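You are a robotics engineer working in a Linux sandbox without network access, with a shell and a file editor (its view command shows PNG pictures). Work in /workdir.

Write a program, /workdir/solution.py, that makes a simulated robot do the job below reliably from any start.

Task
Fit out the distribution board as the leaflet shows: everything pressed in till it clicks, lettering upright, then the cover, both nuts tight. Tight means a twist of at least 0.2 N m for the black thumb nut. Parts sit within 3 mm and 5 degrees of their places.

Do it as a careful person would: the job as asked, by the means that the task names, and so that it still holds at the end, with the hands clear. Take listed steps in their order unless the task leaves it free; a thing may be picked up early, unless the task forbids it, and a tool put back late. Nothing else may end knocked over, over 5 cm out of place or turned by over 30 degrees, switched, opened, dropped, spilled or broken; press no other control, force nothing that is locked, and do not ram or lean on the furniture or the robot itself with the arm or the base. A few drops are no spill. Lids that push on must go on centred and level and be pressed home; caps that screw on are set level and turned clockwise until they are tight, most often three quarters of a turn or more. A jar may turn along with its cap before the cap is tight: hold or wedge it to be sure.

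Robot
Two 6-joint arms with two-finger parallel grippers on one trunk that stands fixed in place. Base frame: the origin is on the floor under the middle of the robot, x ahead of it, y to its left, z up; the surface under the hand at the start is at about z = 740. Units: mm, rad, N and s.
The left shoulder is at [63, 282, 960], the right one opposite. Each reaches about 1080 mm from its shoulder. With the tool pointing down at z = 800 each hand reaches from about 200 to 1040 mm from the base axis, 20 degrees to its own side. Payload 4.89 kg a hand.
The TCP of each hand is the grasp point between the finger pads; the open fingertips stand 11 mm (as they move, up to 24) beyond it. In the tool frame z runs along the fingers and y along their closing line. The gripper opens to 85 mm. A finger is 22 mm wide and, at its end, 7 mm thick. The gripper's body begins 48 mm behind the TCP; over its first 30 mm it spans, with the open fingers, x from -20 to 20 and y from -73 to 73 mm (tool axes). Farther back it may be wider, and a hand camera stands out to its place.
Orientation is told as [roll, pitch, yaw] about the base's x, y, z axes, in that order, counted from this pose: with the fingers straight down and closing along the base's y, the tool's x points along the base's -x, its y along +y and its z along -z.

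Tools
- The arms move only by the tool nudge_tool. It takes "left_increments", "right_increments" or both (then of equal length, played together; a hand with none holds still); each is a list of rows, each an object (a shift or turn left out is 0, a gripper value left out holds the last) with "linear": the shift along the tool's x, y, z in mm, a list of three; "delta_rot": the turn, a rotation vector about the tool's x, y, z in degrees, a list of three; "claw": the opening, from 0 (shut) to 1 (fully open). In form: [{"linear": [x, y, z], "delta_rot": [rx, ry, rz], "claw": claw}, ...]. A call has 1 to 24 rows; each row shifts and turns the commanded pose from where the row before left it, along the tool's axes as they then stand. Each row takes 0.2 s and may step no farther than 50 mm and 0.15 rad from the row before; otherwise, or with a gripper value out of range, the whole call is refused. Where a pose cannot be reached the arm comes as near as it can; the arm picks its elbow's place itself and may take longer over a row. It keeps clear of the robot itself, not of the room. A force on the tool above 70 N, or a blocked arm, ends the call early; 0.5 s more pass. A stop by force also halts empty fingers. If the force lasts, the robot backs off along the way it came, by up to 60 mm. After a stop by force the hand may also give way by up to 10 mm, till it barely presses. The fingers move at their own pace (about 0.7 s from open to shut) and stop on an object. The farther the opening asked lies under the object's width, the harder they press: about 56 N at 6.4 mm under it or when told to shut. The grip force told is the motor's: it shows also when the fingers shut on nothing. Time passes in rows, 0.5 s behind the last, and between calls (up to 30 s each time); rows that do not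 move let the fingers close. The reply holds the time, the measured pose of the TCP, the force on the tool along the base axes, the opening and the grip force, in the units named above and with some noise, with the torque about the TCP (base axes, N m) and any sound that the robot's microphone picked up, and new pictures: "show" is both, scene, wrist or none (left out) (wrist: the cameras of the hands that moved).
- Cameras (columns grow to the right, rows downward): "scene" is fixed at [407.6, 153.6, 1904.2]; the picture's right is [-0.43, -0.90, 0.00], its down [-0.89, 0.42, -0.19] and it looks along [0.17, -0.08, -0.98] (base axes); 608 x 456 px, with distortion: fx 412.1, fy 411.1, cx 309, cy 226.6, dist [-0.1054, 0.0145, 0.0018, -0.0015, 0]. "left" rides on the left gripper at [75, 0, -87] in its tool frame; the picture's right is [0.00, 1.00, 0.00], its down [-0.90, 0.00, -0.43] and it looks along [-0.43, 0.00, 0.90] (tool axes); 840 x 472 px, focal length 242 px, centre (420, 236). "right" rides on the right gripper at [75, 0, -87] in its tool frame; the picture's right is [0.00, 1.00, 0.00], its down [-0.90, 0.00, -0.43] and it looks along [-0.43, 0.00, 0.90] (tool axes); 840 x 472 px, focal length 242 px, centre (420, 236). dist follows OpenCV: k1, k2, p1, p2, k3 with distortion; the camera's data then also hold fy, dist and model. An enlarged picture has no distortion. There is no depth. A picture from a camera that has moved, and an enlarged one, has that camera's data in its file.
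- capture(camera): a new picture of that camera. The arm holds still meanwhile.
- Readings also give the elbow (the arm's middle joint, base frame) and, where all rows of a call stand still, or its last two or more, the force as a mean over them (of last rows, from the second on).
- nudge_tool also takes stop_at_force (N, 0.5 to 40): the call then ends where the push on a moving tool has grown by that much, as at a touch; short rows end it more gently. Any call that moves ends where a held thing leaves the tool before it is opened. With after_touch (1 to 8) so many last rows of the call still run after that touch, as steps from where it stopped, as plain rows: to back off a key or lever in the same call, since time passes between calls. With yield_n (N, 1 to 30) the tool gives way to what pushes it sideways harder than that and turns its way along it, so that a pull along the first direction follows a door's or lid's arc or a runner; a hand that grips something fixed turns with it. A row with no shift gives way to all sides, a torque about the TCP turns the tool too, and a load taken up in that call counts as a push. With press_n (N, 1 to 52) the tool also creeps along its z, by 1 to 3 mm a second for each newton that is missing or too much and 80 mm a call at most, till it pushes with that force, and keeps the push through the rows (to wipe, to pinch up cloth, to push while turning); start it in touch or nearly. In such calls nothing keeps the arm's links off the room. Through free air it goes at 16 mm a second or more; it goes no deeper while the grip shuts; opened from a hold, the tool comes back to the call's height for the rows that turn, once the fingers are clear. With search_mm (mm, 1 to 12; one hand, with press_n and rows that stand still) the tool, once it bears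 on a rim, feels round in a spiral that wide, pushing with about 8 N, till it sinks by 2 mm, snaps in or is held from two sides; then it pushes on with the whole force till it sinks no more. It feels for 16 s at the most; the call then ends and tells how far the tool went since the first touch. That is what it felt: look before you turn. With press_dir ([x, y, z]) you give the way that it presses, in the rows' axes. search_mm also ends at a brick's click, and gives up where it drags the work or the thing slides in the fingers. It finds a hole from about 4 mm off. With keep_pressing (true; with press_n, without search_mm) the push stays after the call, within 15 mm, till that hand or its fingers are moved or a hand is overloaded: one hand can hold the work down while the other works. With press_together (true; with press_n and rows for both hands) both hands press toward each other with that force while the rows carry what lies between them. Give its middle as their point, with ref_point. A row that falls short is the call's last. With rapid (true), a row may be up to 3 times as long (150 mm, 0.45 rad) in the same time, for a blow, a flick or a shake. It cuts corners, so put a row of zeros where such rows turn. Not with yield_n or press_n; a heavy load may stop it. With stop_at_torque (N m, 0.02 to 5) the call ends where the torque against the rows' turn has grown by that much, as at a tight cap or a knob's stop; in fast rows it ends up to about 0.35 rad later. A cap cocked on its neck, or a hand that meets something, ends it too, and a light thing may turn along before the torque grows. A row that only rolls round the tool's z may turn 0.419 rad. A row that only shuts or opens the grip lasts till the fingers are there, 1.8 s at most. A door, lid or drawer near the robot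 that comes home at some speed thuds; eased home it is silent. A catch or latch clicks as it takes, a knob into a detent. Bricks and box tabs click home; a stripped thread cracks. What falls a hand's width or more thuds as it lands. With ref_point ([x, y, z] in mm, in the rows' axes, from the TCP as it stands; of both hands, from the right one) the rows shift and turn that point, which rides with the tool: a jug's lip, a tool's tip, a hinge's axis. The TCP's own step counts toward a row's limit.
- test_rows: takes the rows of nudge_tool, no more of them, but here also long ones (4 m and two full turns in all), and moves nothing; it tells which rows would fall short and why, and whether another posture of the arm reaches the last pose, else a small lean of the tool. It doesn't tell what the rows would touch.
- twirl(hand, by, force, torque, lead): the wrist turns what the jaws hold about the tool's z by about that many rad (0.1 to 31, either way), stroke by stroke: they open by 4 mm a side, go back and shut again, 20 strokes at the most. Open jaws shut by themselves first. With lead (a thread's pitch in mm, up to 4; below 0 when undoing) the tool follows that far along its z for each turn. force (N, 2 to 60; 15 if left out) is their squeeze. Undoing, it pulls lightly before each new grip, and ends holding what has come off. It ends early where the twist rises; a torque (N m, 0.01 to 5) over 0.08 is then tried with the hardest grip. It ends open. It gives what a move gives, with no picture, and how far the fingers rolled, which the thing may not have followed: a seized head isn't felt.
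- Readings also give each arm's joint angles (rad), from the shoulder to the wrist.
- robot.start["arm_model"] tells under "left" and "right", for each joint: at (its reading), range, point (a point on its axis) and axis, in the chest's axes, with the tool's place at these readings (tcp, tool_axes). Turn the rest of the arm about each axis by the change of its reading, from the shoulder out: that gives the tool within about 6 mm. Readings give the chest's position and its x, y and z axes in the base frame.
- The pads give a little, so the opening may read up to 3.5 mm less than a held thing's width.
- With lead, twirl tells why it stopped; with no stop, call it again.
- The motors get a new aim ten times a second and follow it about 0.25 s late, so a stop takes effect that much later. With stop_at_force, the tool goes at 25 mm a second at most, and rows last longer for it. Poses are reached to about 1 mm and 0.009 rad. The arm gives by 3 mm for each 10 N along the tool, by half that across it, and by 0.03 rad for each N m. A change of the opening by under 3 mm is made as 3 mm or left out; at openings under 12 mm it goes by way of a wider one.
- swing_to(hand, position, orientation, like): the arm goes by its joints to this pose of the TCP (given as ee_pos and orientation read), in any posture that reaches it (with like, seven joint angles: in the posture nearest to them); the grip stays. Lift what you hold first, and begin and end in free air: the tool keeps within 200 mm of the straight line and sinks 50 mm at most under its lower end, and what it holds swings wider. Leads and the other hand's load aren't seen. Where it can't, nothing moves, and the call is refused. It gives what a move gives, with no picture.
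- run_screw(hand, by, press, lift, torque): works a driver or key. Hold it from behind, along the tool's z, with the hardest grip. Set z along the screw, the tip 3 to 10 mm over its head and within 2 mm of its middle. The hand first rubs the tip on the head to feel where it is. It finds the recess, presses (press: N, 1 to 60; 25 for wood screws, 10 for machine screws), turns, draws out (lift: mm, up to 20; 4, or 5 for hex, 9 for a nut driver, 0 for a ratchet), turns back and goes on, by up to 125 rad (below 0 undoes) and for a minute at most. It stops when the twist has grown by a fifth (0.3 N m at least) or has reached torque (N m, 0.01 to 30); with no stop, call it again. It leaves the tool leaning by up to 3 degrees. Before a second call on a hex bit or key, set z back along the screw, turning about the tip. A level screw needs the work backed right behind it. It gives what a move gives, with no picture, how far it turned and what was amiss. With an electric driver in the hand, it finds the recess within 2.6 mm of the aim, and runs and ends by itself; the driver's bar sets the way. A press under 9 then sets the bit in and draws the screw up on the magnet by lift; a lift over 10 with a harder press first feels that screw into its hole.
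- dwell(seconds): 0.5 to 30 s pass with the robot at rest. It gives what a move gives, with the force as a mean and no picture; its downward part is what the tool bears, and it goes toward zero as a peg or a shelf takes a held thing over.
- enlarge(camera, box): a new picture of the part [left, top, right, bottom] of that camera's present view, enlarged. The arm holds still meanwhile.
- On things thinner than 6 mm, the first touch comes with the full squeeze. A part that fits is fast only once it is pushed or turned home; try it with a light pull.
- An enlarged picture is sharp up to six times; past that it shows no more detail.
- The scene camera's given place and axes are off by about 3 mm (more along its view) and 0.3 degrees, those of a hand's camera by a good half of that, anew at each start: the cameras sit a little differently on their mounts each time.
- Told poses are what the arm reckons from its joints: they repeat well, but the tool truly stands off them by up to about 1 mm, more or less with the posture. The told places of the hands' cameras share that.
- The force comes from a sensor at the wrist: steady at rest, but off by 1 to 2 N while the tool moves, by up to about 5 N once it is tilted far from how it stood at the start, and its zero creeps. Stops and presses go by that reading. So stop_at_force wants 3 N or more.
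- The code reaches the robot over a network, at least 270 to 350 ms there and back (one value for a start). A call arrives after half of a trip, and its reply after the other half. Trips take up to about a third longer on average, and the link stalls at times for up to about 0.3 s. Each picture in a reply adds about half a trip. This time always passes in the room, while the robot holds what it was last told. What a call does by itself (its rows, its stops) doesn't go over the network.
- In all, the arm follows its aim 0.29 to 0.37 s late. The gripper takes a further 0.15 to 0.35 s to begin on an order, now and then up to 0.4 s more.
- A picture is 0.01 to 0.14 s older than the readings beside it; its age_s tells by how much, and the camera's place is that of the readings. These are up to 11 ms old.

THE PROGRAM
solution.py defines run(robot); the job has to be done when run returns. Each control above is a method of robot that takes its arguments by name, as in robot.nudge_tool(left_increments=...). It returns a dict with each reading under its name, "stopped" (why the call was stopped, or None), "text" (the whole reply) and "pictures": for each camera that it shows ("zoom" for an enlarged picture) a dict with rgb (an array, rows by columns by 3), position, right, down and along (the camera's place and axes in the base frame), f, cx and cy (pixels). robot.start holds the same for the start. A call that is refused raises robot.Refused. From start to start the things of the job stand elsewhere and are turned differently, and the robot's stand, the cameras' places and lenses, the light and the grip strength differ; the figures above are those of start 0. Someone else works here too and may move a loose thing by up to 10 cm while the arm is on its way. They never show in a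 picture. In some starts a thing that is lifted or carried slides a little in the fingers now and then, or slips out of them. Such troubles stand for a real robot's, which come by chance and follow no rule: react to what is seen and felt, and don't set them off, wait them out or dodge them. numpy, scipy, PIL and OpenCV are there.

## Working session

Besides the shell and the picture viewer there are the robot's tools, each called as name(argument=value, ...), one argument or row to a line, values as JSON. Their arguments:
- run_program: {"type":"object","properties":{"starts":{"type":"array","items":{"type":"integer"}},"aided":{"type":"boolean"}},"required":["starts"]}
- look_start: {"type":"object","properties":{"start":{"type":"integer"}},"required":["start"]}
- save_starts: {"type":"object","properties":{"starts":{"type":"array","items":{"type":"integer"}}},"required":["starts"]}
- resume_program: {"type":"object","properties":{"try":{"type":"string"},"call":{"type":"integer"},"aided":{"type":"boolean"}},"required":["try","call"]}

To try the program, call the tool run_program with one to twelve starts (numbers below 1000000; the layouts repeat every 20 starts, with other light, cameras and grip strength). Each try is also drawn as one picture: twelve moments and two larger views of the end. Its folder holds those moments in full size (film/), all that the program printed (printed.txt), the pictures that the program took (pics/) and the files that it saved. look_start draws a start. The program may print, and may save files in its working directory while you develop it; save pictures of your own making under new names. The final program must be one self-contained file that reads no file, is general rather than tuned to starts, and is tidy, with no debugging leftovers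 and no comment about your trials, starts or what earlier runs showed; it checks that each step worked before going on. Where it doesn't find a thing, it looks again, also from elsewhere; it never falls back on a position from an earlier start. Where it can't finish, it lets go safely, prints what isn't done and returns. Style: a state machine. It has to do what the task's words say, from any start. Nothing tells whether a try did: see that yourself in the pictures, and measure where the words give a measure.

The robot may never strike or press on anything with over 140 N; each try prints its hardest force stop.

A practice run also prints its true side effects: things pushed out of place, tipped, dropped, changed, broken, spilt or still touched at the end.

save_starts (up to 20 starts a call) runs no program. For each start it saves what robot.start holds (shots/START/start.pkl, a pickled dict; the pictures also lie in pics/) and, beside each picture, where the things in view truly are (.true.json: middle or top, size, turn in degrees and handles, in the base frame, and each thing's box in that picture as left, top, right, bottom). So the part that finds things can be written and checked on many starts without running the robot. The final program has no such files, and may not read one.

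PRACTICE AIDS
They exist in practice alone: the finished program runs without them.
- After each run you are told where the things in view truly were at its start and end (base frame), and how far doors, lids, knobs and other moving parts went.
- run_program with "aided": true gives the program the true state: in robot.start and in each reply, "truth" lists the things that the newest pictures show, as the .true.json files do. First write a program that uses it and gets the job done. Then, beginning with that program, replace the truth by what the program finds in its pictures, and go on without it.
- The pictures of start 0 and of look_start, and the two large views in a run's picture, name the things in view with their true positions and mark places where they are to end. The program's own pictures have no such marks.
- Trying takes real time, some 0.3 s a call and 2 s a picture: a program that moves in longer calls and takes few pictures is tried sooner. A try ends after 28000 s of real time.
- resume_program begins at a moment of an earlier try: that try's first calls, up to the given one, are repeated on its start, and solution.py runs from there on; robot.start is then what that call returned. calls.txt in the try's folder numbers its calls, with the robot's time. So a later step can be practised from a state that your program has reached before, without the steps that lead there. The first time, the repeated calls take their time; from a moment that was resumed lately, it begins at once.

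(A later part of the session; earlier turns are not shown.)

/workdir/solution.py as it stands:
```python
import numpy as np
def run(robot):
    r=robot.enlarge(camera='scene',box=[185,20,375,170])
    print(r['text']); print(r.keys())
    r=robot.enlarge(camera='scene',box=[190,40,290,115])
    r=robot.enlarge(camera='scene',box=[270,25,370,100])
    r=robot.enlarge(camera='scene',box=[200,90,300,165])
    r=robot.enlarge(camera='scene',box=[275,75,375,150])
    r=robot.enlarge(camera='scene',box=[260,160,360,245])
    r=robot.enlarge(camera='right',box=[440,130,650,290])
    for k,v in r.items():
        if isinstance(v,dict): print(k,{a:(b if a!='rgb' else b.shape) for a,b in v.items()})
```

View /workdir/runs/002_start0/pics/001_zoom.png

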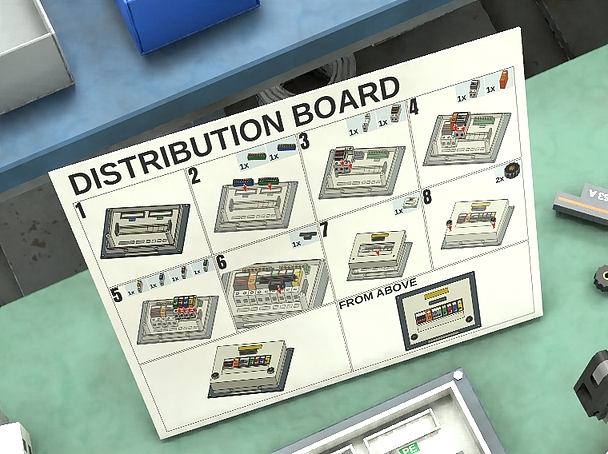

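View /workdir/runs/002_start0/pics/007_zoom.png

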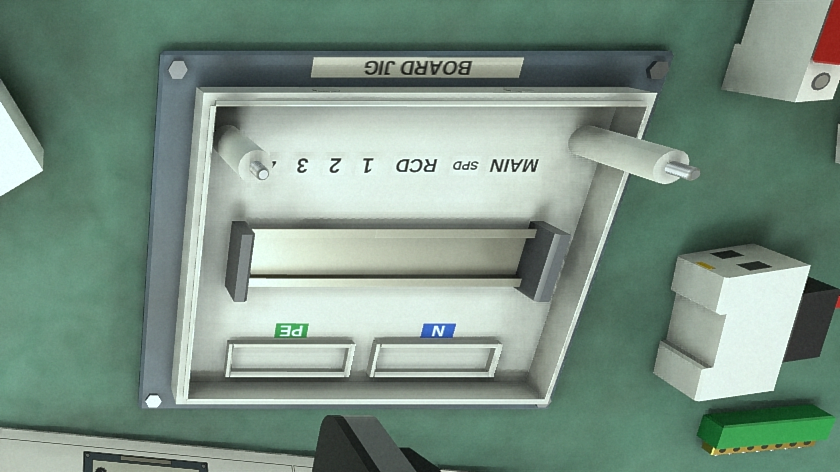

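View /workdir/pics/scenes0.png

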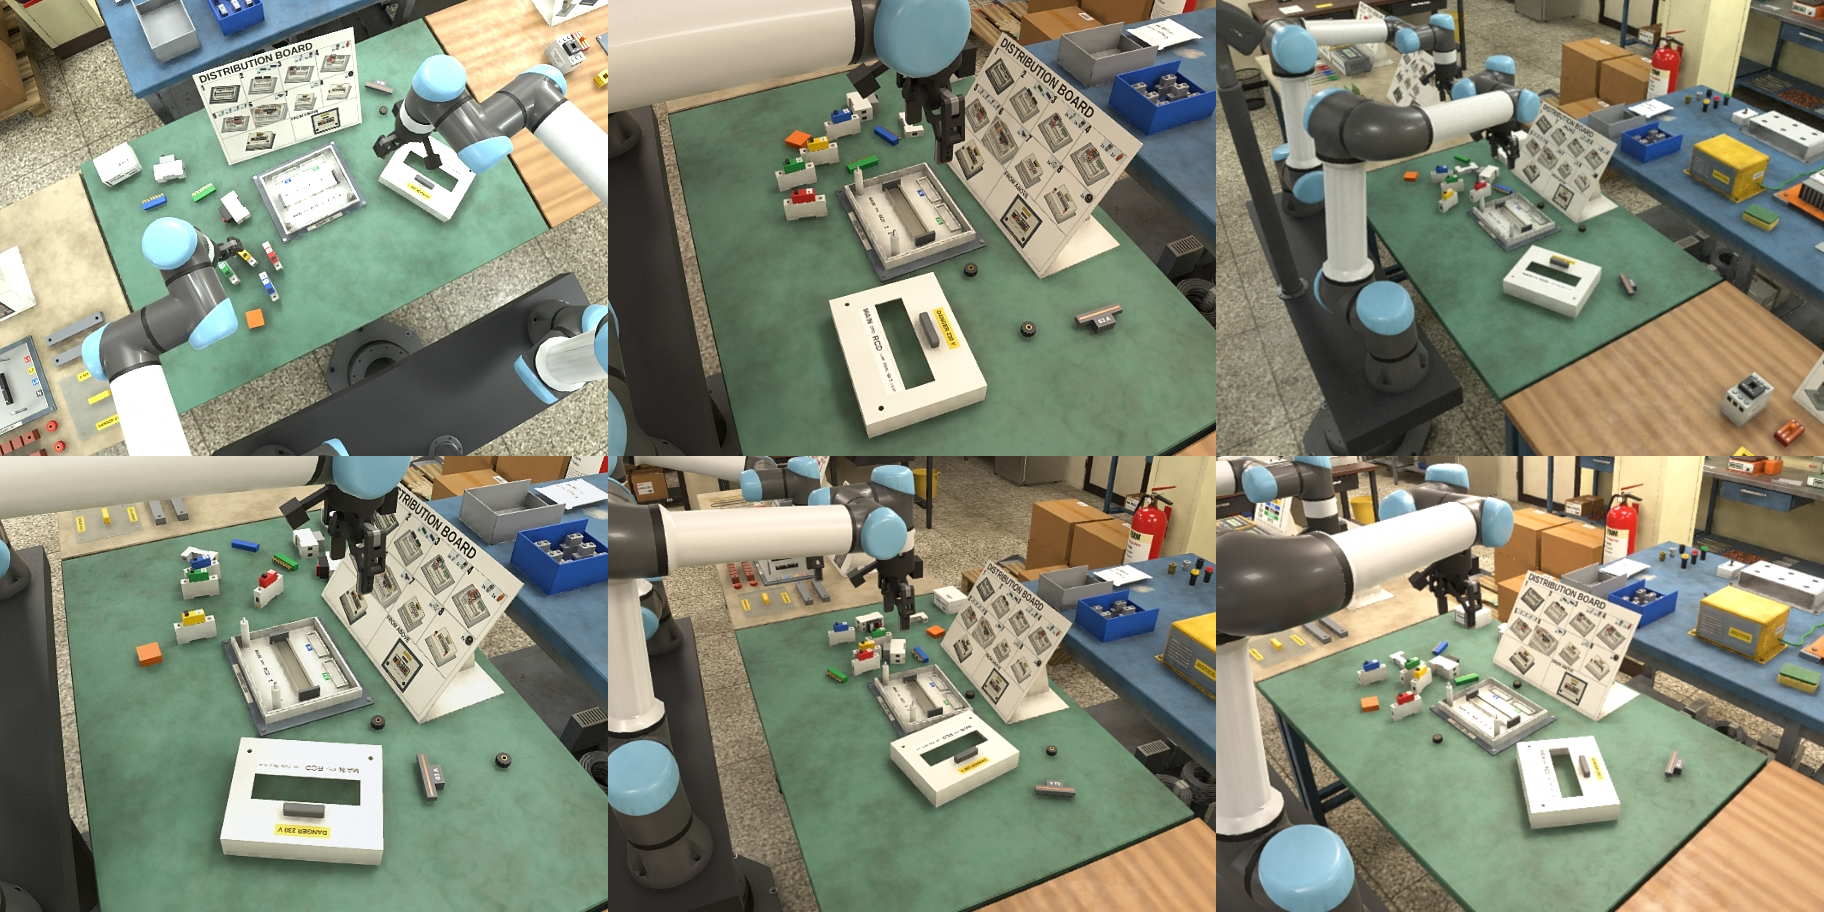

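View /workdir/runs/002_start0/film.png

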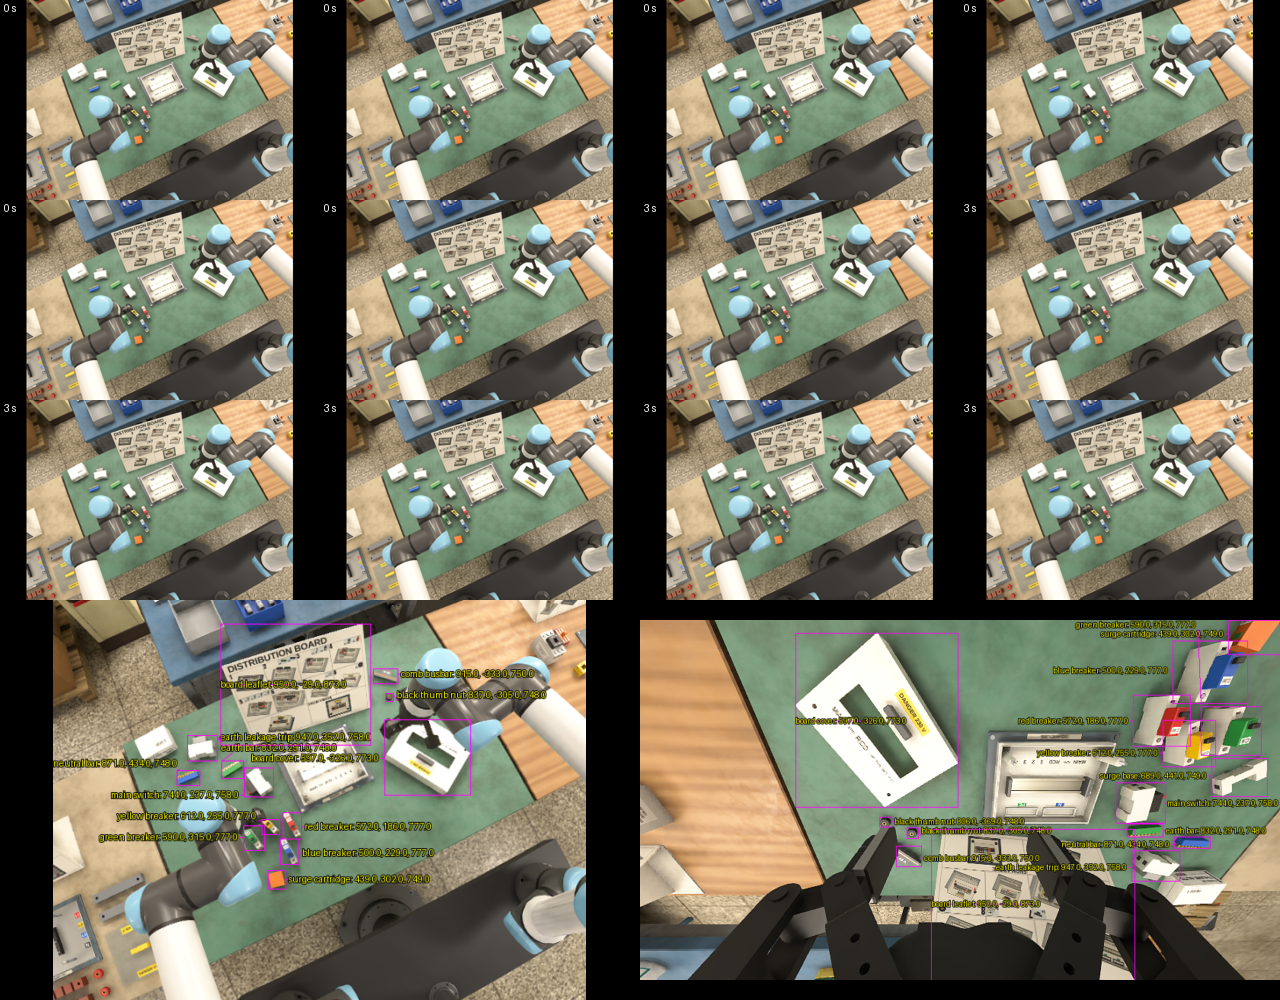

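```bash
cd /workdir; python3 -c "
import json,pickle,collections
D=collections.defaultdict(list)
for i in range(20):
    seen={}
    for c in ['scene','left','right']:
        for t in json.load(open(f'shots/{i}/pics/000_{c}.true.json'))['things']:
            seen[(t['name'],tuple(t['centre']))]=t
    for t in seen.values(): D[t['name']].append((i,t))
for n,l in D.items():
    print(n,set(tuple(t['size']) for i,t in l), set(k for i,t in l for k in t))
    print('   '+'; '.join(f\"{i}:{t['centre'][0]:.0f},{t['centre'][1]:.0f},{t['centre'][2]:.0f} y{t['yaw']:.0f} t{t['tilt']}\" for i,t in l))
for i in range(20):
    s=pickle.load(open(f'shots/{i}/start.pkl','rb'))
    p=s['pictures']
    print(i,s['left_ee_pos'],s['left_orientation'],s['right_ee_pos'],s['chest position'],p['scene']['position'],p['scene']['f'],p['left']['f'],p['right']['f'],p['left']['rgb'].shape, p['left'].get('dist'))
"
```

```text
board cover {(230.0, 186.0, 65.0)} {'foot_top_z', 'size', 'name', 'tilt', 'box', 'yaw', 'centre'}
   0:597,-326,773 y31 t0; 1:473,-330,773 y-95 t0; 2:580,-331,773 y-61 t0; 3:521,-333,773 y155 t0; 4:679,-338,773 y-170 t0; 5:644,-363,773 y-125 t0; 6:416,-359,773 y170 t0; 7:554,-461,773 y-21 t0; 8:591,-299,773 y33 t0; 9:615,-382,773 y83 t0; 10:621,-375,773 y32 t0; 11:569,-395,773 y-161 t0; 12:467,-355,773 y139 t0; 13:469,-358,773 y-148 t0; 14:580,-337,773 y-109 t0; 15:546,-314,773 y-141 t0; 16:515,-344,773 y-84 t0; 17:649,-386,773 y46 t0; 18:589,-466,773 y-26 t0; 19:614,-428,773 y133 t0
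neutral bar {(70.0, 16.0, 26.0)} {'foot_top_z', 'size', 'name', 'tilt', 'box', 'yaw', 'centre'}
   0:871,434,748 y87 t90; 1:669,227,748 y109 t90; 2:725,194,748 y-66 t90; 3:648,438,748 y137 t90; 4:788,117,748 y-89 t90; 5:810,345,748 y-152 t90; 6:873,234,748 y41 t90; 7:738,169,748 y-50 t90; 8:806,363,748 y-31 t90; 9:648,477,748 y53 t90; 10:730,316,748 y-113 t90; 11:977,329,748 y162 t90; 12:395,240,748 y98 t90; 13:902,238,748 y87 t90; 14:786,458,748 y-66 t90; 15:764,345,748 y-67 t90; 16:649,381,748 y38 t90; 17:791,215,748 y20 t90; 18:709,171,748 y-79 t90; 19:796,154,748 y-86 t90
earth bar {(70.0, 16.0, 26.0)} {'foot_top_z', 'size', 'name', 'tilt', 'box', 'yaw', 'centre'}
   0:832,291,748 y97 t90; 1:577,151,748 y-174 t90; 2:711,490,748 y110 t90; 3:714,324,748 y-67 t90; 4:526,107,748 y-67 t90; 5:757,139,748 y165 t90; 6:685,175,748 y116 t90; 7:697,323,748 y-127 t90; 8:712,380,748 y176 t90; 9:772,166,748 y-74 t90; 10:621,302,748 y-64 t90; 11:755,270,748 y111 t90; 12:806,292,748 y137 t90; 13:750,80,748 y75 t90; 14:1025,282,748 y105 t90; 15:917,308,748 y49 t90; 16:954,240,748 y-28 t90; 17:872,410,748 y-180 t90; 18:770,309,748 y-103 t90; 19:839,360,748 y20 t90
main switch {(36.0, 82.0, 73.0)} {'foot_top_z', 'size', 'name', 'tilt', 'box', 'yaw', 'centre'}
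   0:744,237,758 y101 t90; 1:847,216,758 y-130 t90; 2:870,399,758 y4 t90; 3:806,253,758 y166 t90; 4:713,346,758 y-82 t90; 5:754,226,758 y12 t90; 6:814,333,758 y-170 t90; 7:877,215,758 y135 t90; 8:702,247,758 y54 t90; 9:827,397,758 y-17 t90; 10:846,69,777 y-177 t0; 11:747,170,777 y-113 t0; 12:669,226,758 y38 t90; 13:708,440,758 y-18 t90; 14:859,217,758 y68 t90; 15:460,32,758 y-15 t90; 16:732,170,758 y-8 t90; 17:881,181,758 y59 t90; 18:810,92,758 y72 t90; 19:691,256,758 y79 t90
surge base {(18.0, 82.0, 44.0)} {'foot_top_z', 'size', 'name', 'tilt', 'box', 'yaw', 'centre'}
   0:689,441,749 y-146 t90; 1:737,244,749 y168 t90; 2:685,405,749 y-95 t90; 3:526,427,749 y48 t90; 4:860,334,749 y90 t90; 5:680,359,749 y-178 t90; 6:375,356,749 y-54 t90; 7:435,392,749 y131 t90; 8:429,48,749 y161 t90; 9:520,123,749 y158 t90; 10:493,385,749 y-1 t90; 11:481,254,749 y-142 t90; 12:718,448,749 y-68 t90; 13:515,430,749 y168 t90; 14:641,412,749 y-12 t90; 15:551,456,749 y109 t90; 16:495,366,749 y149 t90; 17:601,240,749 y98 t90; 18:884,256,749 y-23 t90; 19:399,394,749 y74 t90
surge cartridge {(17.0, 45.0, 44.0)} {'foot_top_z', 'size', 'name', 'tilt', 'box', 'yaw', 'centre'}
   0:439,302,749 y78 t90; 1:470,293,749 y-142 t90; 2:476,470,749 y-128 t90; 3:349,106,749 y2 t90; 4:889,226,749 y-164 t90; 5:483,216,749 y157 t90; 6:719,352,749 y-83 t90; 7:520,300,749 y110 t90; 8:602,301,749 y19 t90; 9:900,237,749 y-41 t90; 10:827,310,749 y-107 t90; 11:838,280,749 y-67 t90; 12:687,364,749 y29 t90; 13:681,142,749 y-124 t90; 14:887,455,749 y-25 t90; 15:753,228,749 y-142 t90; 16:869,355,749 y172 t90; 17:676,470,749 y5 t90; 18:516,37,749 y176 t90; 19:577,457,749 y32 t90
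earth leakage trip {(36.0, 82.0, 73.0)} {'foot_top_z', 'size', 'name', 'tilt', 'box', 'yaw', 'centre'}
   0:947,352,758 y-63 t90; 1:660,354,758 y-53 t90; 2:721,314,758 y73 t90; 3:802,373,758 y-54 t90; 4:716,155,758 y108 t90; 5:1025,253,758 y146 t90; 6:743,-42,777 y-6 t0; 7:739,-93,777 y-175 t0; 8:648,486,758 y-137 t90; 9:424,86,758 y142 t90; 10:729,465,758 y-67 t90; 11:701,408,758 y149 t90; 12:927,360,758 y-4 t90; 13:697,254,758 y-31 t90; 14:873,334,758 y-58 t90; 15:711,492,758 y-60 t90; 16:730,274,777 y-111 t0; 17:1009,353,758 y-45 t90; 18:529,-104,758 y-74 t90; 19:891,271,758 y22 t90
green breaker {(18.0, 82.0, 73.0)} {'foot_top_z', 'size', 'name', 'tilt', 'box', 'yaw', 'centre'}
   0:590,315,777 y-77 t0; 1:429,151,777 y-91 t0; 2:568,295,777 y-100 t0; 3:495,276,777 y-98 t0; 4:693,216,777 y-87 t0; 5:651,253,777 y-84 t0; 6:500,253,777 y-67 t0; 7:436,85,777 y-81 t0; 8:514,303,777 y-92 t0; 9:621,258,777 y-102 t0; 10:518,151,777 y-91 t0; 11:602,262,777 y-78 t0; 12:476,182,777 y-91 t0; 13:451,268,777 y-70 t0; 14:564,309,777 y-56 t0; 15:485,290,777 y-74 t0; 16:530,271,777 y-92 t0; 17:809,294,777 y-58 t0; 18:515,203,777 y-73 t0; 19:472,261,777 y-100 t0
red breaker {(18.0, 82.0, 73.0)} {'foot_top_z', 'size', 'name', 'tilt', 'box', 'yaw', 'centre'}
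   0:572,186,777 y-85 t0; 1:421,51,777 y-105 t0; 2:635,201,777 y-80 t0; 3:636,207,777 y-56 t0; 4:616,111,777 y-82 t0; 5:538,115,777 y-96 t0; 6:546,154,777 y-78 t0; 7:625,103,777 y-83 t0; 8:531,200,777 y-86 t0; 9:648,149,777 y-86 t0; 10:517,65,777 y-64 t0; 11:593,147,777 y-110 t0; 12:575,185,777 y-80 t0; 13:440,136,777 y-109 t0; 14:644,192,777 y-110 t0; 15:497,198,777 y-83 t0; 16:558,141,777 y-101 t0; 17:578,100,777 y-90 t0; 18:690,85,777 y-91 t0; 19:648,133,777 y-86 t0
blue breaker {(18.0, 82.0, 73.0)} {'foot_top_z', 'size', 'name', 'tilt', 'box', 'yaw', 'centre'}
   0:500,229,777 y-87 t0; 1:576,280,777 y-89 t0; 2:568,380,777 y-115 t0; 3:511,328,777 y-83 t0; 4:597,294,777 y-92 t0; 5:557,325,777 y-101 t0; 6:630,353,777 y-110 t0; 7:405,235,777 y-74 t0; 8:474,357,777 y-108 t0; 9:658,315,777 y-100 t0; 10:761,223,777 y-68 t0; 11:669,309,777 y-91 t0; 12:589,356,777 y-61 t0; 13:485,330,777 y-89 t0; 14:753,316,777 y-106 t0; 15:642,334,777 y-122 t0; 16:467,211,777 y-99 t0; 17:619,322,777 y-93 t0; 18:642,265,777 y-86 t0; 19:584,282,777 y-101 t0
yellow breaker {(18.0, 82.0, 73.0)} {'foot_top_z', 'size', 'name', 'tilt', 'box', 'yaw', 'centre'}
   0:612,255,777 y-69 t0; 1:496,201,777 y-98 t0; 2:510,210,777 y-65 t0; 3:451,130,777 y-91 t0; 4:635,155,777 y-90 t0; 5:643,200,777 y-65 t0; 6:535,205,777 y-90 t0; 7:458,171,777 y-101 t0; 8:499,254,777 y-107 t0; 9:663,213,777 y-92 t0; 10:651,139,777 y-79 t0; 11:602,201,777 y-92 t0; 12:492,240,777 y-99 t0; 13:564,199,777 y-69 t0; 14:697,249,777 y-84 t0; 15:644,255,777 y-123 t0; 16:604,205,777 y-99 t0; 17:690,182,777 y-92 t0; 18:621,176,777 y-88 t0; 19:504,177,777 y-56 t0
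comb busbar {(86.0, 34.0, 20.0)} {'foot_top_z', 'size', 'name', 'tilt', 'box', 'yaw', 'centre'}
   0:915,-333,750 y46 t0; 1:806,-412,750 y-6 t0; 2:765,-462,750 y69 t0; 3:727,-363,750 y73 t0; 4:841,-512,750 y150 t0; 5:880,-501,750 y23 t0; 6:754,-507,750 y75 t0; 7:844,-457,750 y-137 t0; 8:835,-348,750 y68 t0; 9:974,-416,750 y-21 t0; 10:813,-430,750 y80 t0; 11:774,-408,750 y151 t0; 12:731,-234,750 y-84 t0; 13:670,-391,750 y110 t0; 14:918,-296,750 y-32 t0; 15:818,-301,750 y-170 t0; 16:773,-378,750 y-40 t0; 17:893,-454,750 y-2 t0; 18:803,-361,750 y174 t0; 19:800,-197,750 y91 t0
black thumb nut {(26.0, 26.0, 16.0)} {'foot_top_z', 'size', 'name', 'tilt', 'box', 'yaw', 'centre'}
   0:806,-369,748 y-50 t0; 0:837,-305,748 y-104 t0; 1:654,-220,748 y49 t0; 1:682,-375,748 y-134 t0; 2:823,-161,748 y-10 t0; 2:785,31,748 y117 t0; 3:698,-223,748 y-165 t0; 3:859,-376,748 y-175 t0; 4:907,-402,748 y-89 t0; 4:833,-123,748 y-3 t0; 5:531,-34,748 y80 t0; 5:846,17,748 y-88 t0; 6:436,-123,748 y68 t0; 6:725,-266,748 y-87 t0; 7:423,-54,748 y147 t0; 7:753,-434,748 y-121 t0; 8:751,-44,748 y64 t0; 8:779,-233,748 y87 t0; 9:518,-1,748 y82 t0; 9:841,-281,748 y75 t0; 10:829,-279,748 y-87 t0; 10:894,-372,748 y-155 t0; 11:822,-270,748 y46 t0; 11:529,-202,748 y116 t0; 12:433,-86,748 y-18 t0; 12:907,-288,748 y61 t0; 13:850,-464,748 y105 t0; 13:695,-259,748 y-146 t0; 14:886,-76,748 y168 t0; 14:874,-177,748 y-163 t0; 15:865,-369,748 y-113 t0; 15:755,-140,748 y98 t0; 16:689,-245,748 y-62 t0; 16:860,-435,748 y129 t0; 17:730,-187,748 y50 t0; 17:894,-204,748 y72 t0; 18:824,-287,748 y-56 t0; 18:836,-434,748 y-179 t0; 19:937,-338,748 y-127 t0; 19:788,-37,748 y77 t0
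board leaflet {(420.0, 193.0, 265.0)} {'foot_top_z', 'size', 'name', 'tilt', 'box', 'yaw', 'centre'}
   0:950,-29,873 y-96 t0; 1:853,-74,873 y-88 t0; 3:854,-33,873 y-87 t0; 9:971,-78,873 y-90 t0; 13:879,-40,873 y-90 t0
grey clamp {(28.0, 176.0, 20.0)} {'foot_top_z', 'size', 'name', 'tilt', 'yaw', 'centre'}
   11:627,730,750 y0 t0; 11:565,730,750 y0 t0
0 [575.9, 296.9, 1043.5] [0.0, 0.0, 0.0] [631.4, -180.9, 1055.7] [-0.0, 0.2, 959.9] [ 407.6  153.6 1904.2] 412.1 241.6 241.6 (472, 840, 3) None
1 [508.5, 235.3, 1046.9] [0.0, 0.002, 0.0] [548.4, -248.8, 1108.5] [0.0, -0.1, 960.0] [ 307.3 -763.1 1532.3] 547.0 241.6 241.6 (472, 840, 3) None
2 [597.8, 334.3, 1077.9] [0.002, 0.0, 0.0] [550.4, -106.5, 1071.9] [0.2, -0.1, 959.9] [ -155.9 -1310.8  1849.8] 554.0 241.6 241.6 (472, 840, 3) None
3 [569.9, 358.0, 1075.7] [0.0, -0.002, 0.0] [640.9, -192.2, 1065.3] [-0.1, 0.0, 960.1] [ 354.2 -776.8 1497. ] 554.0 241.6 241.6 (472, 840, 3) None
4 [517.3, 216.6, 1026.5] [0.0, 0.0, 0.0] [584.5, -230.2, 1091.9] [0.1, 0.0, 960.3] [  228.1 -1183.3  1627.2] 554.0 241.6 241.6 (472, 840, 3) None
5 [476.8, 294.6, 1108.6] [0.0, 0.0, 0.0] [545.4, -128.2, 1116.5] [-0.1, -0.1, 959.7] [ -54.6 -976.8 1613.6] 554.0 241.6 241.6 (472, 840, 3) None
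6 [557.2, 274.4, 1103.9] [0.0, 0.0, 0.0] [523.6, -199.1, 1072.9] [-0.0, 0.1, 960.1] [ 257.3 -137.2 1913.5] 388.3 241.6 241.6 (472, 840, 3) None
7 [543.3, 243.3, 1073.9] [0.0, 0.002, 0.0] [508.0, -236.6, 1119.8] [-0.1, -0.1, 960.0] [ 126.9 -837.6 1483.1] 446.0 241.6 241.6 (472, 840, 3) None
8 [526.8, 399.7, 1076.6] [0.0, 0.0, 0.0] [536.6, -161.5, 1076.9] [0.0, 0.0, 959.9] [ 314.    70.5 1934.9] 502.8 241.6 241.6 (472, 840, 3) None
9 [494.4, 264.4, 1120.1] [0.0, 0.0, 0.0] [626.5, -222.0, 1069.6] [-0.0, -0.1, 959.8] [ 337.3   68.  1997.5] 437.6 241.6 241.6 (472, 840, 3) None
10 [593.5, 279.8, 1036.9] [0.0, -0.002, 0.0] [528.5, -184.6, 1095.0] [0.1, 0.1, 959.9] [  255.6 -1044.3  1700.2] 554.0 241.6 241.6 (472, 840, 3) None
11 [644.5, 378.3, 1015.7] [0.0, 0.001, -0.002] [558.6, -207.9, 1073.5] [0.1, -0.1, 960.1] [ 346.2  442.1 1721.8] 396.4 241.6 241.6 (472, 840, 3) None
12 [622.9, 440.5, 1084.9] [0.0, 0.0, 0.0] [558.0, -209.4, 1062.5] [-0.0, 0.0, 960.1] [ 269.3  486.7 1720.6] 457.7 241.6 241.6 (472, 840, 3) None
13 [519.2, 211.2, 1113.2] [0.0, 0.0, 0.0] [524.8, -196.2, 1024.4] [0.1, -0.0, 960.2] [ 239.5 -167.8 1914.6] 443.1 241.6 241.6 (472, 840, 3) None
14 [578.8, 309.2, 1102.0] [0.0, 0.0, 0.0] [623.1, -228.8, 1078.1] [0.1, -0.1, 960.0] [ 469.9  801.3 1484.9] 453.7 241.6 241.6 (472, 840, 3) None
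15 [557.0, 336.8, 1092.6] [0.0, 0.0, 0.0] [597.9, -257.2, 1032.9] [0.0, -0.1, 959.9] [ 310.1   10.4 1909.8] 494.5 241.6 241.6 (472, 840, 3) None
16 [509.1, 234.2, 1052.6] [0.0, 0.0, 0.0] [557.9, -291.0, 1032.1] [-0.2, -0.0, 960.0] [  45.8 1302.2 1910.5] 554.0 241.6 241.6 (472, 840, 3) None
17 [580.5, 341.2, 1091.7] [0.0, 0.0, 0.0] [604.3, -243.6, 1085.7] [-0.0, 0.1, 960.0] [ 470.  -201.9 1892.8] 348.9 241.6 241.6 (472, 840, 3) None
18 [587.0, 199.4, 1047.7] [0.0, 0.0, 0.0] [475.4, -297.1, 1101.5] [0.0, 0.2, 960.0] [   51.5 -1137.4  1611.9] 554.0 241.6 241.6 (472, 840, 3) None
19 [535.5, 165.8, 1062.8] [0.0, 0.0, 0.002] [626.0, -331.3, 1066.9] [0.1, -0.2, 960.0] [ 338.2 -215.7 1911.3] 387.1 241.6 241.6 (472, 840, 3) None
```

View /workdir/pics/scenes6.png

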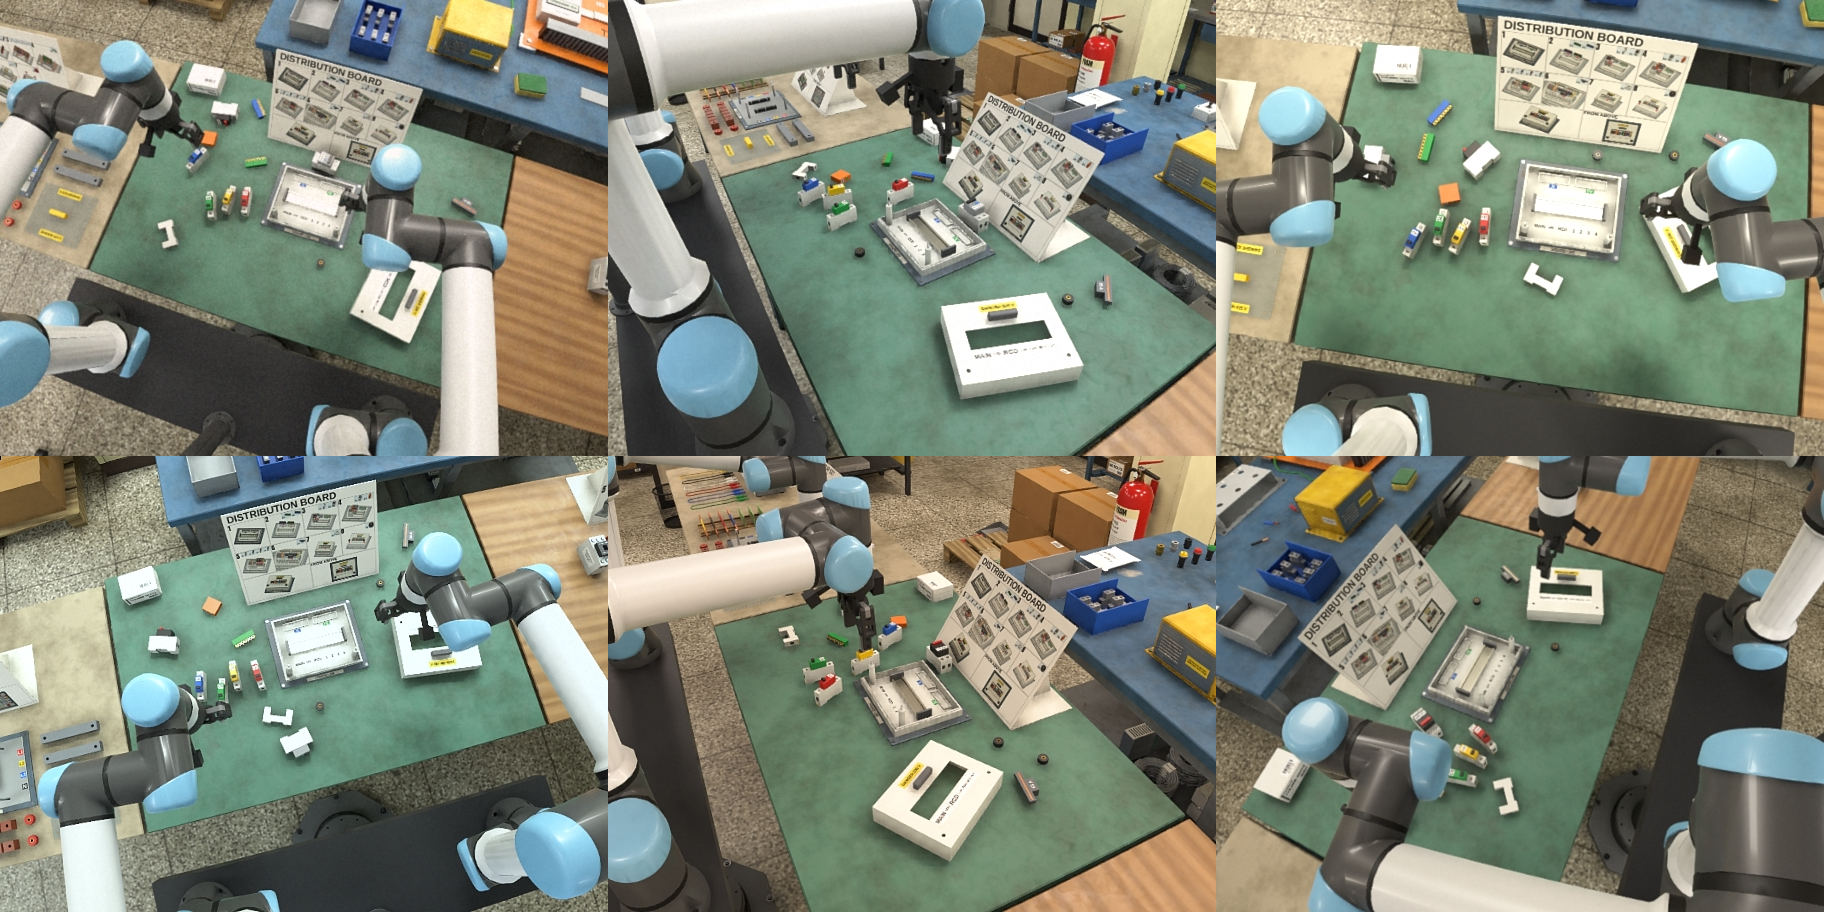

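```bash
mkdir -p /workdir/dev; cd /workdir/dev; cat > probe_lib.py <<'E'
import numpy as np, cv2, pickle
from scipy.spatial.transform import Rotation as Rot
R0=np.diag([-1.,1.,-1.])
def rpy2R(o): return Rot.from_euler('xyz',o).as_matrix()@R0
def R2rpy(R): return Rot.from_matrix(R@R0).as_euler('xyz')
def rot(ax,deg):
    ax=np.array({'x':[1,0,0],'y':[0,1,0],'z':[0,0,1]}[ax] if isinstance(ax,str) else ax,float)
    return Rot.from_rotvec(ax/np.linalg.norm(ax)*np.radians(deg)).as_matrix()
class B:
    def __init__(s,robot):
        s.r=robot; s.last=robot.start
        s.cmd={h:s.pose(h) for h in('left','right')}
    def pose(s,h): return np.array(s.last[h+'_ee_pos'],float),rpy2R(s.last[h+'_orientation'])
    def rows(s,p0,Ra,p1,Rb,step=45,ang=0.13):
        rv=Rot.from_matrix(Ra.T@Rb).as_rotvec()
        n=int(max(1,np.ceil(np.linalg.norm(p1-p0)/step),np.ceil(np.linalg.norm(rv)/ang)))
        out=[];R=Ra
        for i in range(n):
            out.append({'linear':(R.T@(p1-p0)/n).tolist(),'delta_rot':np.degrees(rv/n).tolist()})
            R=R@Rot.from_rotvec(rv/n).as_matrix()
        return out
    def move(s,h,p,R=None,claw=None,step=45,ang=0.13,**kw):
        p0,Ra=s.pose(h); p=np.array(p,float)
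        if R is None: R=Ra
        rows=s.rows(p0,Ra,p,R,step,ang)
        if claw is not None: rows[0]['claw']=claw
        for i in range(0,len(rows),24):
            s.last=s.r.nudge_tool(**{h+'_increments':rows[i:i+24]},**kw)
            if s.last['stopped']: print('STOP',s.last['stopped']); break
        q,Rq=s.pose(h)
        print(h,'->',p.round(1),'err',(q-p).round(2),np.degrees(Rot.from_matrix(Rq.T@R).as_rotvec()).round(2),'q',s.last[h+'_joint angles'],'t',s.last['time'])
        return s.last
    def grip(s,h,mm):
        s.last=s.r.nudge_tool(**{h+'_increments':[{'claw':mm/85.}]})
        print('grip',mm,s.last[h+'_opening'],s.last[h+'_grasp_force'])
        return s.last
CAMP=np.array([75,0,-87.])
def project(pic,P):
    d=np.asarray(P,float)-pic['position']
    z=d@pic['along']
    return np.stack([pic['cx']+pic['f']*(d@pic['right'])/z,pic['cy']+pic['f']*(d@pic['down'])/z],-1)
def zoom_at(robot,h,pic,P,k=6):
    u,v=project(pic,P); w,hh=840/k,472/k
    l=min(max(u-w/2,0),840-w); t=min(max(v-hh/2,0),472-hh)
    return robot.enlarge(camera=h,box=[float(l),float(t),float(l+w),float(t+hh)])['pictures']['zoom']
E
cat > p1.py <<'E'
def run(robot):
    b=B(robot)
    b.move('right',[640,-10,1000],rot('z',-6)@rot('y',-55)@R0)
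    r=robot.capture(camera='right'); print(r['text']); pic=r['pictures']['right']
    Rl=rot('z',-6)
    for j,z in enumerate([950,880,800]):
        for y in [150,50,-50,-150]:
            P=np.array([950,-29,0])+Rl@np.array([-96+(z-740)*0.5,y,z])
            zoom_at(robot,'right',pic,P,6)
E
cat probe_lib.py p1.py > ../solution.py
```

```text
(no output)
```

run_program(
  starts=[0],
)

```text
start 0: the program ran to its end; ended at 9 s after 14 calls; force stops 0; side effects: none; picture: runs/003_start0/film.png
truly, at the start (base frame, mm): board cover middle [597.0, -326.0, 773.0], turned 31.0 degrees; neutral bar middle [871.0, 434.0, 748.0], turned 87.0 degrees; earth bar middle [832.0, 291.0, 748.0], turned 97.0 degrees; main switch middle [744.0, 237.0, 758.0], turned 101.0 degrees; surge base middle [689.0, 441.0, 749.0], turned -146.0 degrees; surge cartridge middle [439.0, 302.0, 749.0], turned 78.0 degrees; earth leakage trip middle [947.0, 352.0, 758.0], turned -63.0 degrees; green breaker middle [590.0, 315.0, 777.0], turned -77.0 degrees; red breaker middle [572.0, 186.0, 777.0], turned -85.0 degrees; blue breaker middle [500.0, 229.0, 777.0], turned -87.0 degrees; yellow breaker middle [612.0, 255.0, 777.0], turned -69.0 degrees; comb busbar middle [915.0, -333.0, 750.0], turned 46.0 degrees; black thumb nut middle [806.0, -369.0, 748.0], turned -50.0 degrees; black thumb nut middle [837.0, -305.0, 748.0], turned -104.0 degrees; board leaflet middle [950.0, -29.0, 873.0], turned -96.0 degrees
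truly, at the end (base frame, mm): board cover middle [597.0, -326.0, 773.0], turned 31.0 degrees; neutral bar middle [871.0, 434.0, 748.0], turned 87.0 degrees; earth bar middle [832.0, 291.0, 748.0], turned 97.0 degrees; main switch middle [744.0, 237.0, 758.0], turned 101.0 degrees; surge base middle [689.0, 441.0, 749.0], turned -146.0 degrees; surge cartridge middle [439.0, 302.0, 749.0], turned 78.0 degrees; earth leakage trip middle [947.0, 352.0, 758.0], turned -63.0 degrees; green breaker middle [590.0, 315.0, 777.0], turned -77.0 degrees; red breaker middle [572.0, 186.0, 777.0], turned -85.0 degrees; blue breaker middle [500.0, 229.0, 777.0], turned -87.0 degrees; yellow breaker middle [612.0, 255.0, 777.0], turned -69.0 degrees; comb busbar middle [915.0, -333.0, 750.0], turned 46.0 degrees; black thumb nut middle [806.0, -369.0, 748.0], turned -50.0 degrees; black thumb nut middle [837.0, -305.0, 748.0], turned -104.0 degrees; board leaflet middle [950.0, -29.0, 873.0], turned -96.0 degrees
right -> [ 640.  -10. 1000.] err [0.  0.3 0.1] [0.17 0.12 0.12] q [0.609, 0.504, 0.0, 1.815, 3.147, 2.136, 0.459] t 2.5
taken
```

```bash
cd /workdir; ls runs/003_start0/pics; cat > dev/mont.py <<'E'
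import sys,cv2,numpy as np
# usage: mont.py out cols scale rot files...
out,cols,sc,rt=sys.argv[1],int(sys.argv[2]),float(sys.argv[3]),int(sys.argv[4])
ims=[]
for f in sys.argv[5:]:
    im=cv2.imread(f)
    if rt: im=im[::-1,::-1].copy()
    im=cv2.resize(im,None,fx=sc,fy=sc,interpolation=cv2.INTER_AREA if sc<1 else cv2.INTER_CUBIC)
    cv2.putText(im,f.split('/')[-1][:-4],(3,14),0,0.45,(0,0,0),3);cv2.putText(im,f.split('/')[-1][:-4],(3,14),0,0.45,(0,255,255),1)
    ims.append(im)
h=max(i.shape[0] for i in ims);w=max(i.shape[1] for i in ims)
rows=-(-len(ims)//cols)
M=np.zeros((rows*h,cols*w,3),np.uint8)
for k,i in enumerate(ims): M[k//cols*h:k//cols*h+i.shape[0],k%cols*w:k%cols*w+i.shape[1]]=i
cv2.imwrite(out,M)
E
python3 dev/mont.py pics/m.png 2 1 1 runs/003_start0/pics/00[1-4]_*.png
```

```text
000_left.json
000_left.png
000_right.json
000_right.png
000_scene.json
000_scene.png
002_right.json
002_right.png
003_zoom.json
003_zoom.png
004_zoom.json
004_zoom.png
005_zoom.json
005_zoom.png
006_zoom.json
006_zoom.png
007_zoom.json
007_zoom.png
009_zoom.json
009_zoom.png
010_zoom.json
010_zoom.png
011_zoom.json
011_zoom.png
012_zoom.json
012_zoom.png
013_zoom.json
013_zoom.png
014_zoom.json
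014_zoom.png
015_zoom.json
015_zoom.png
```

View /workdir/pics/m.png

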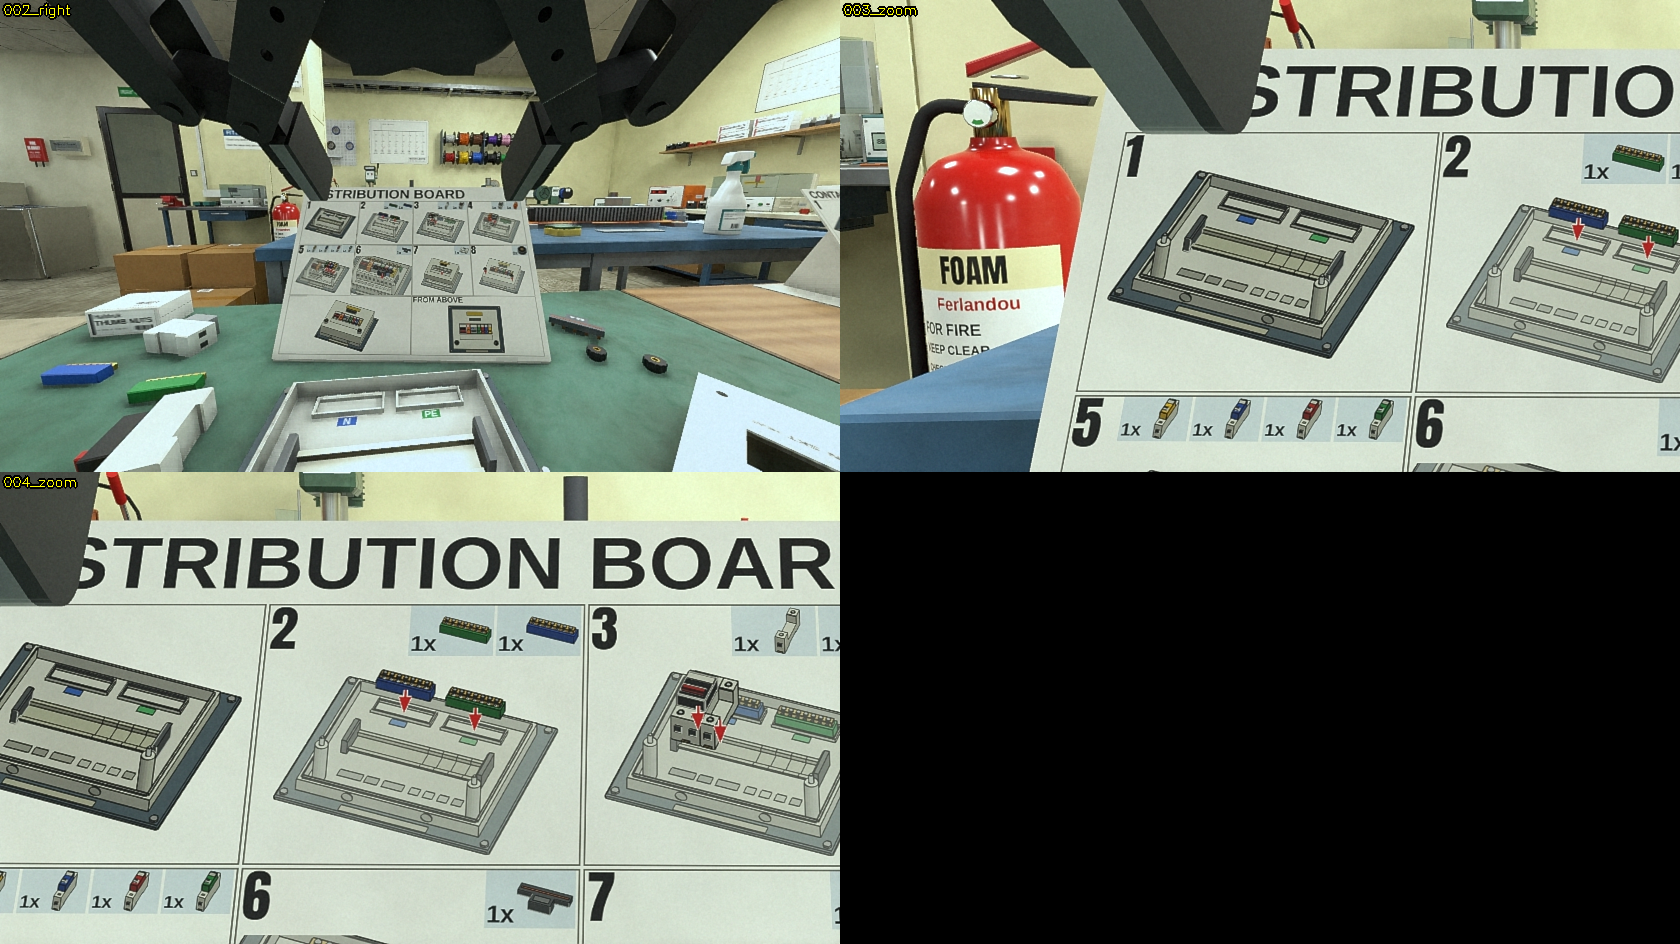

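```bash
cd /workdir; python3 dev/mont.py pics/m.png 2 1 1 runs/003_start0/pics/{006,007,009,011,012,014}_*.png
```

```text
(no output)
```

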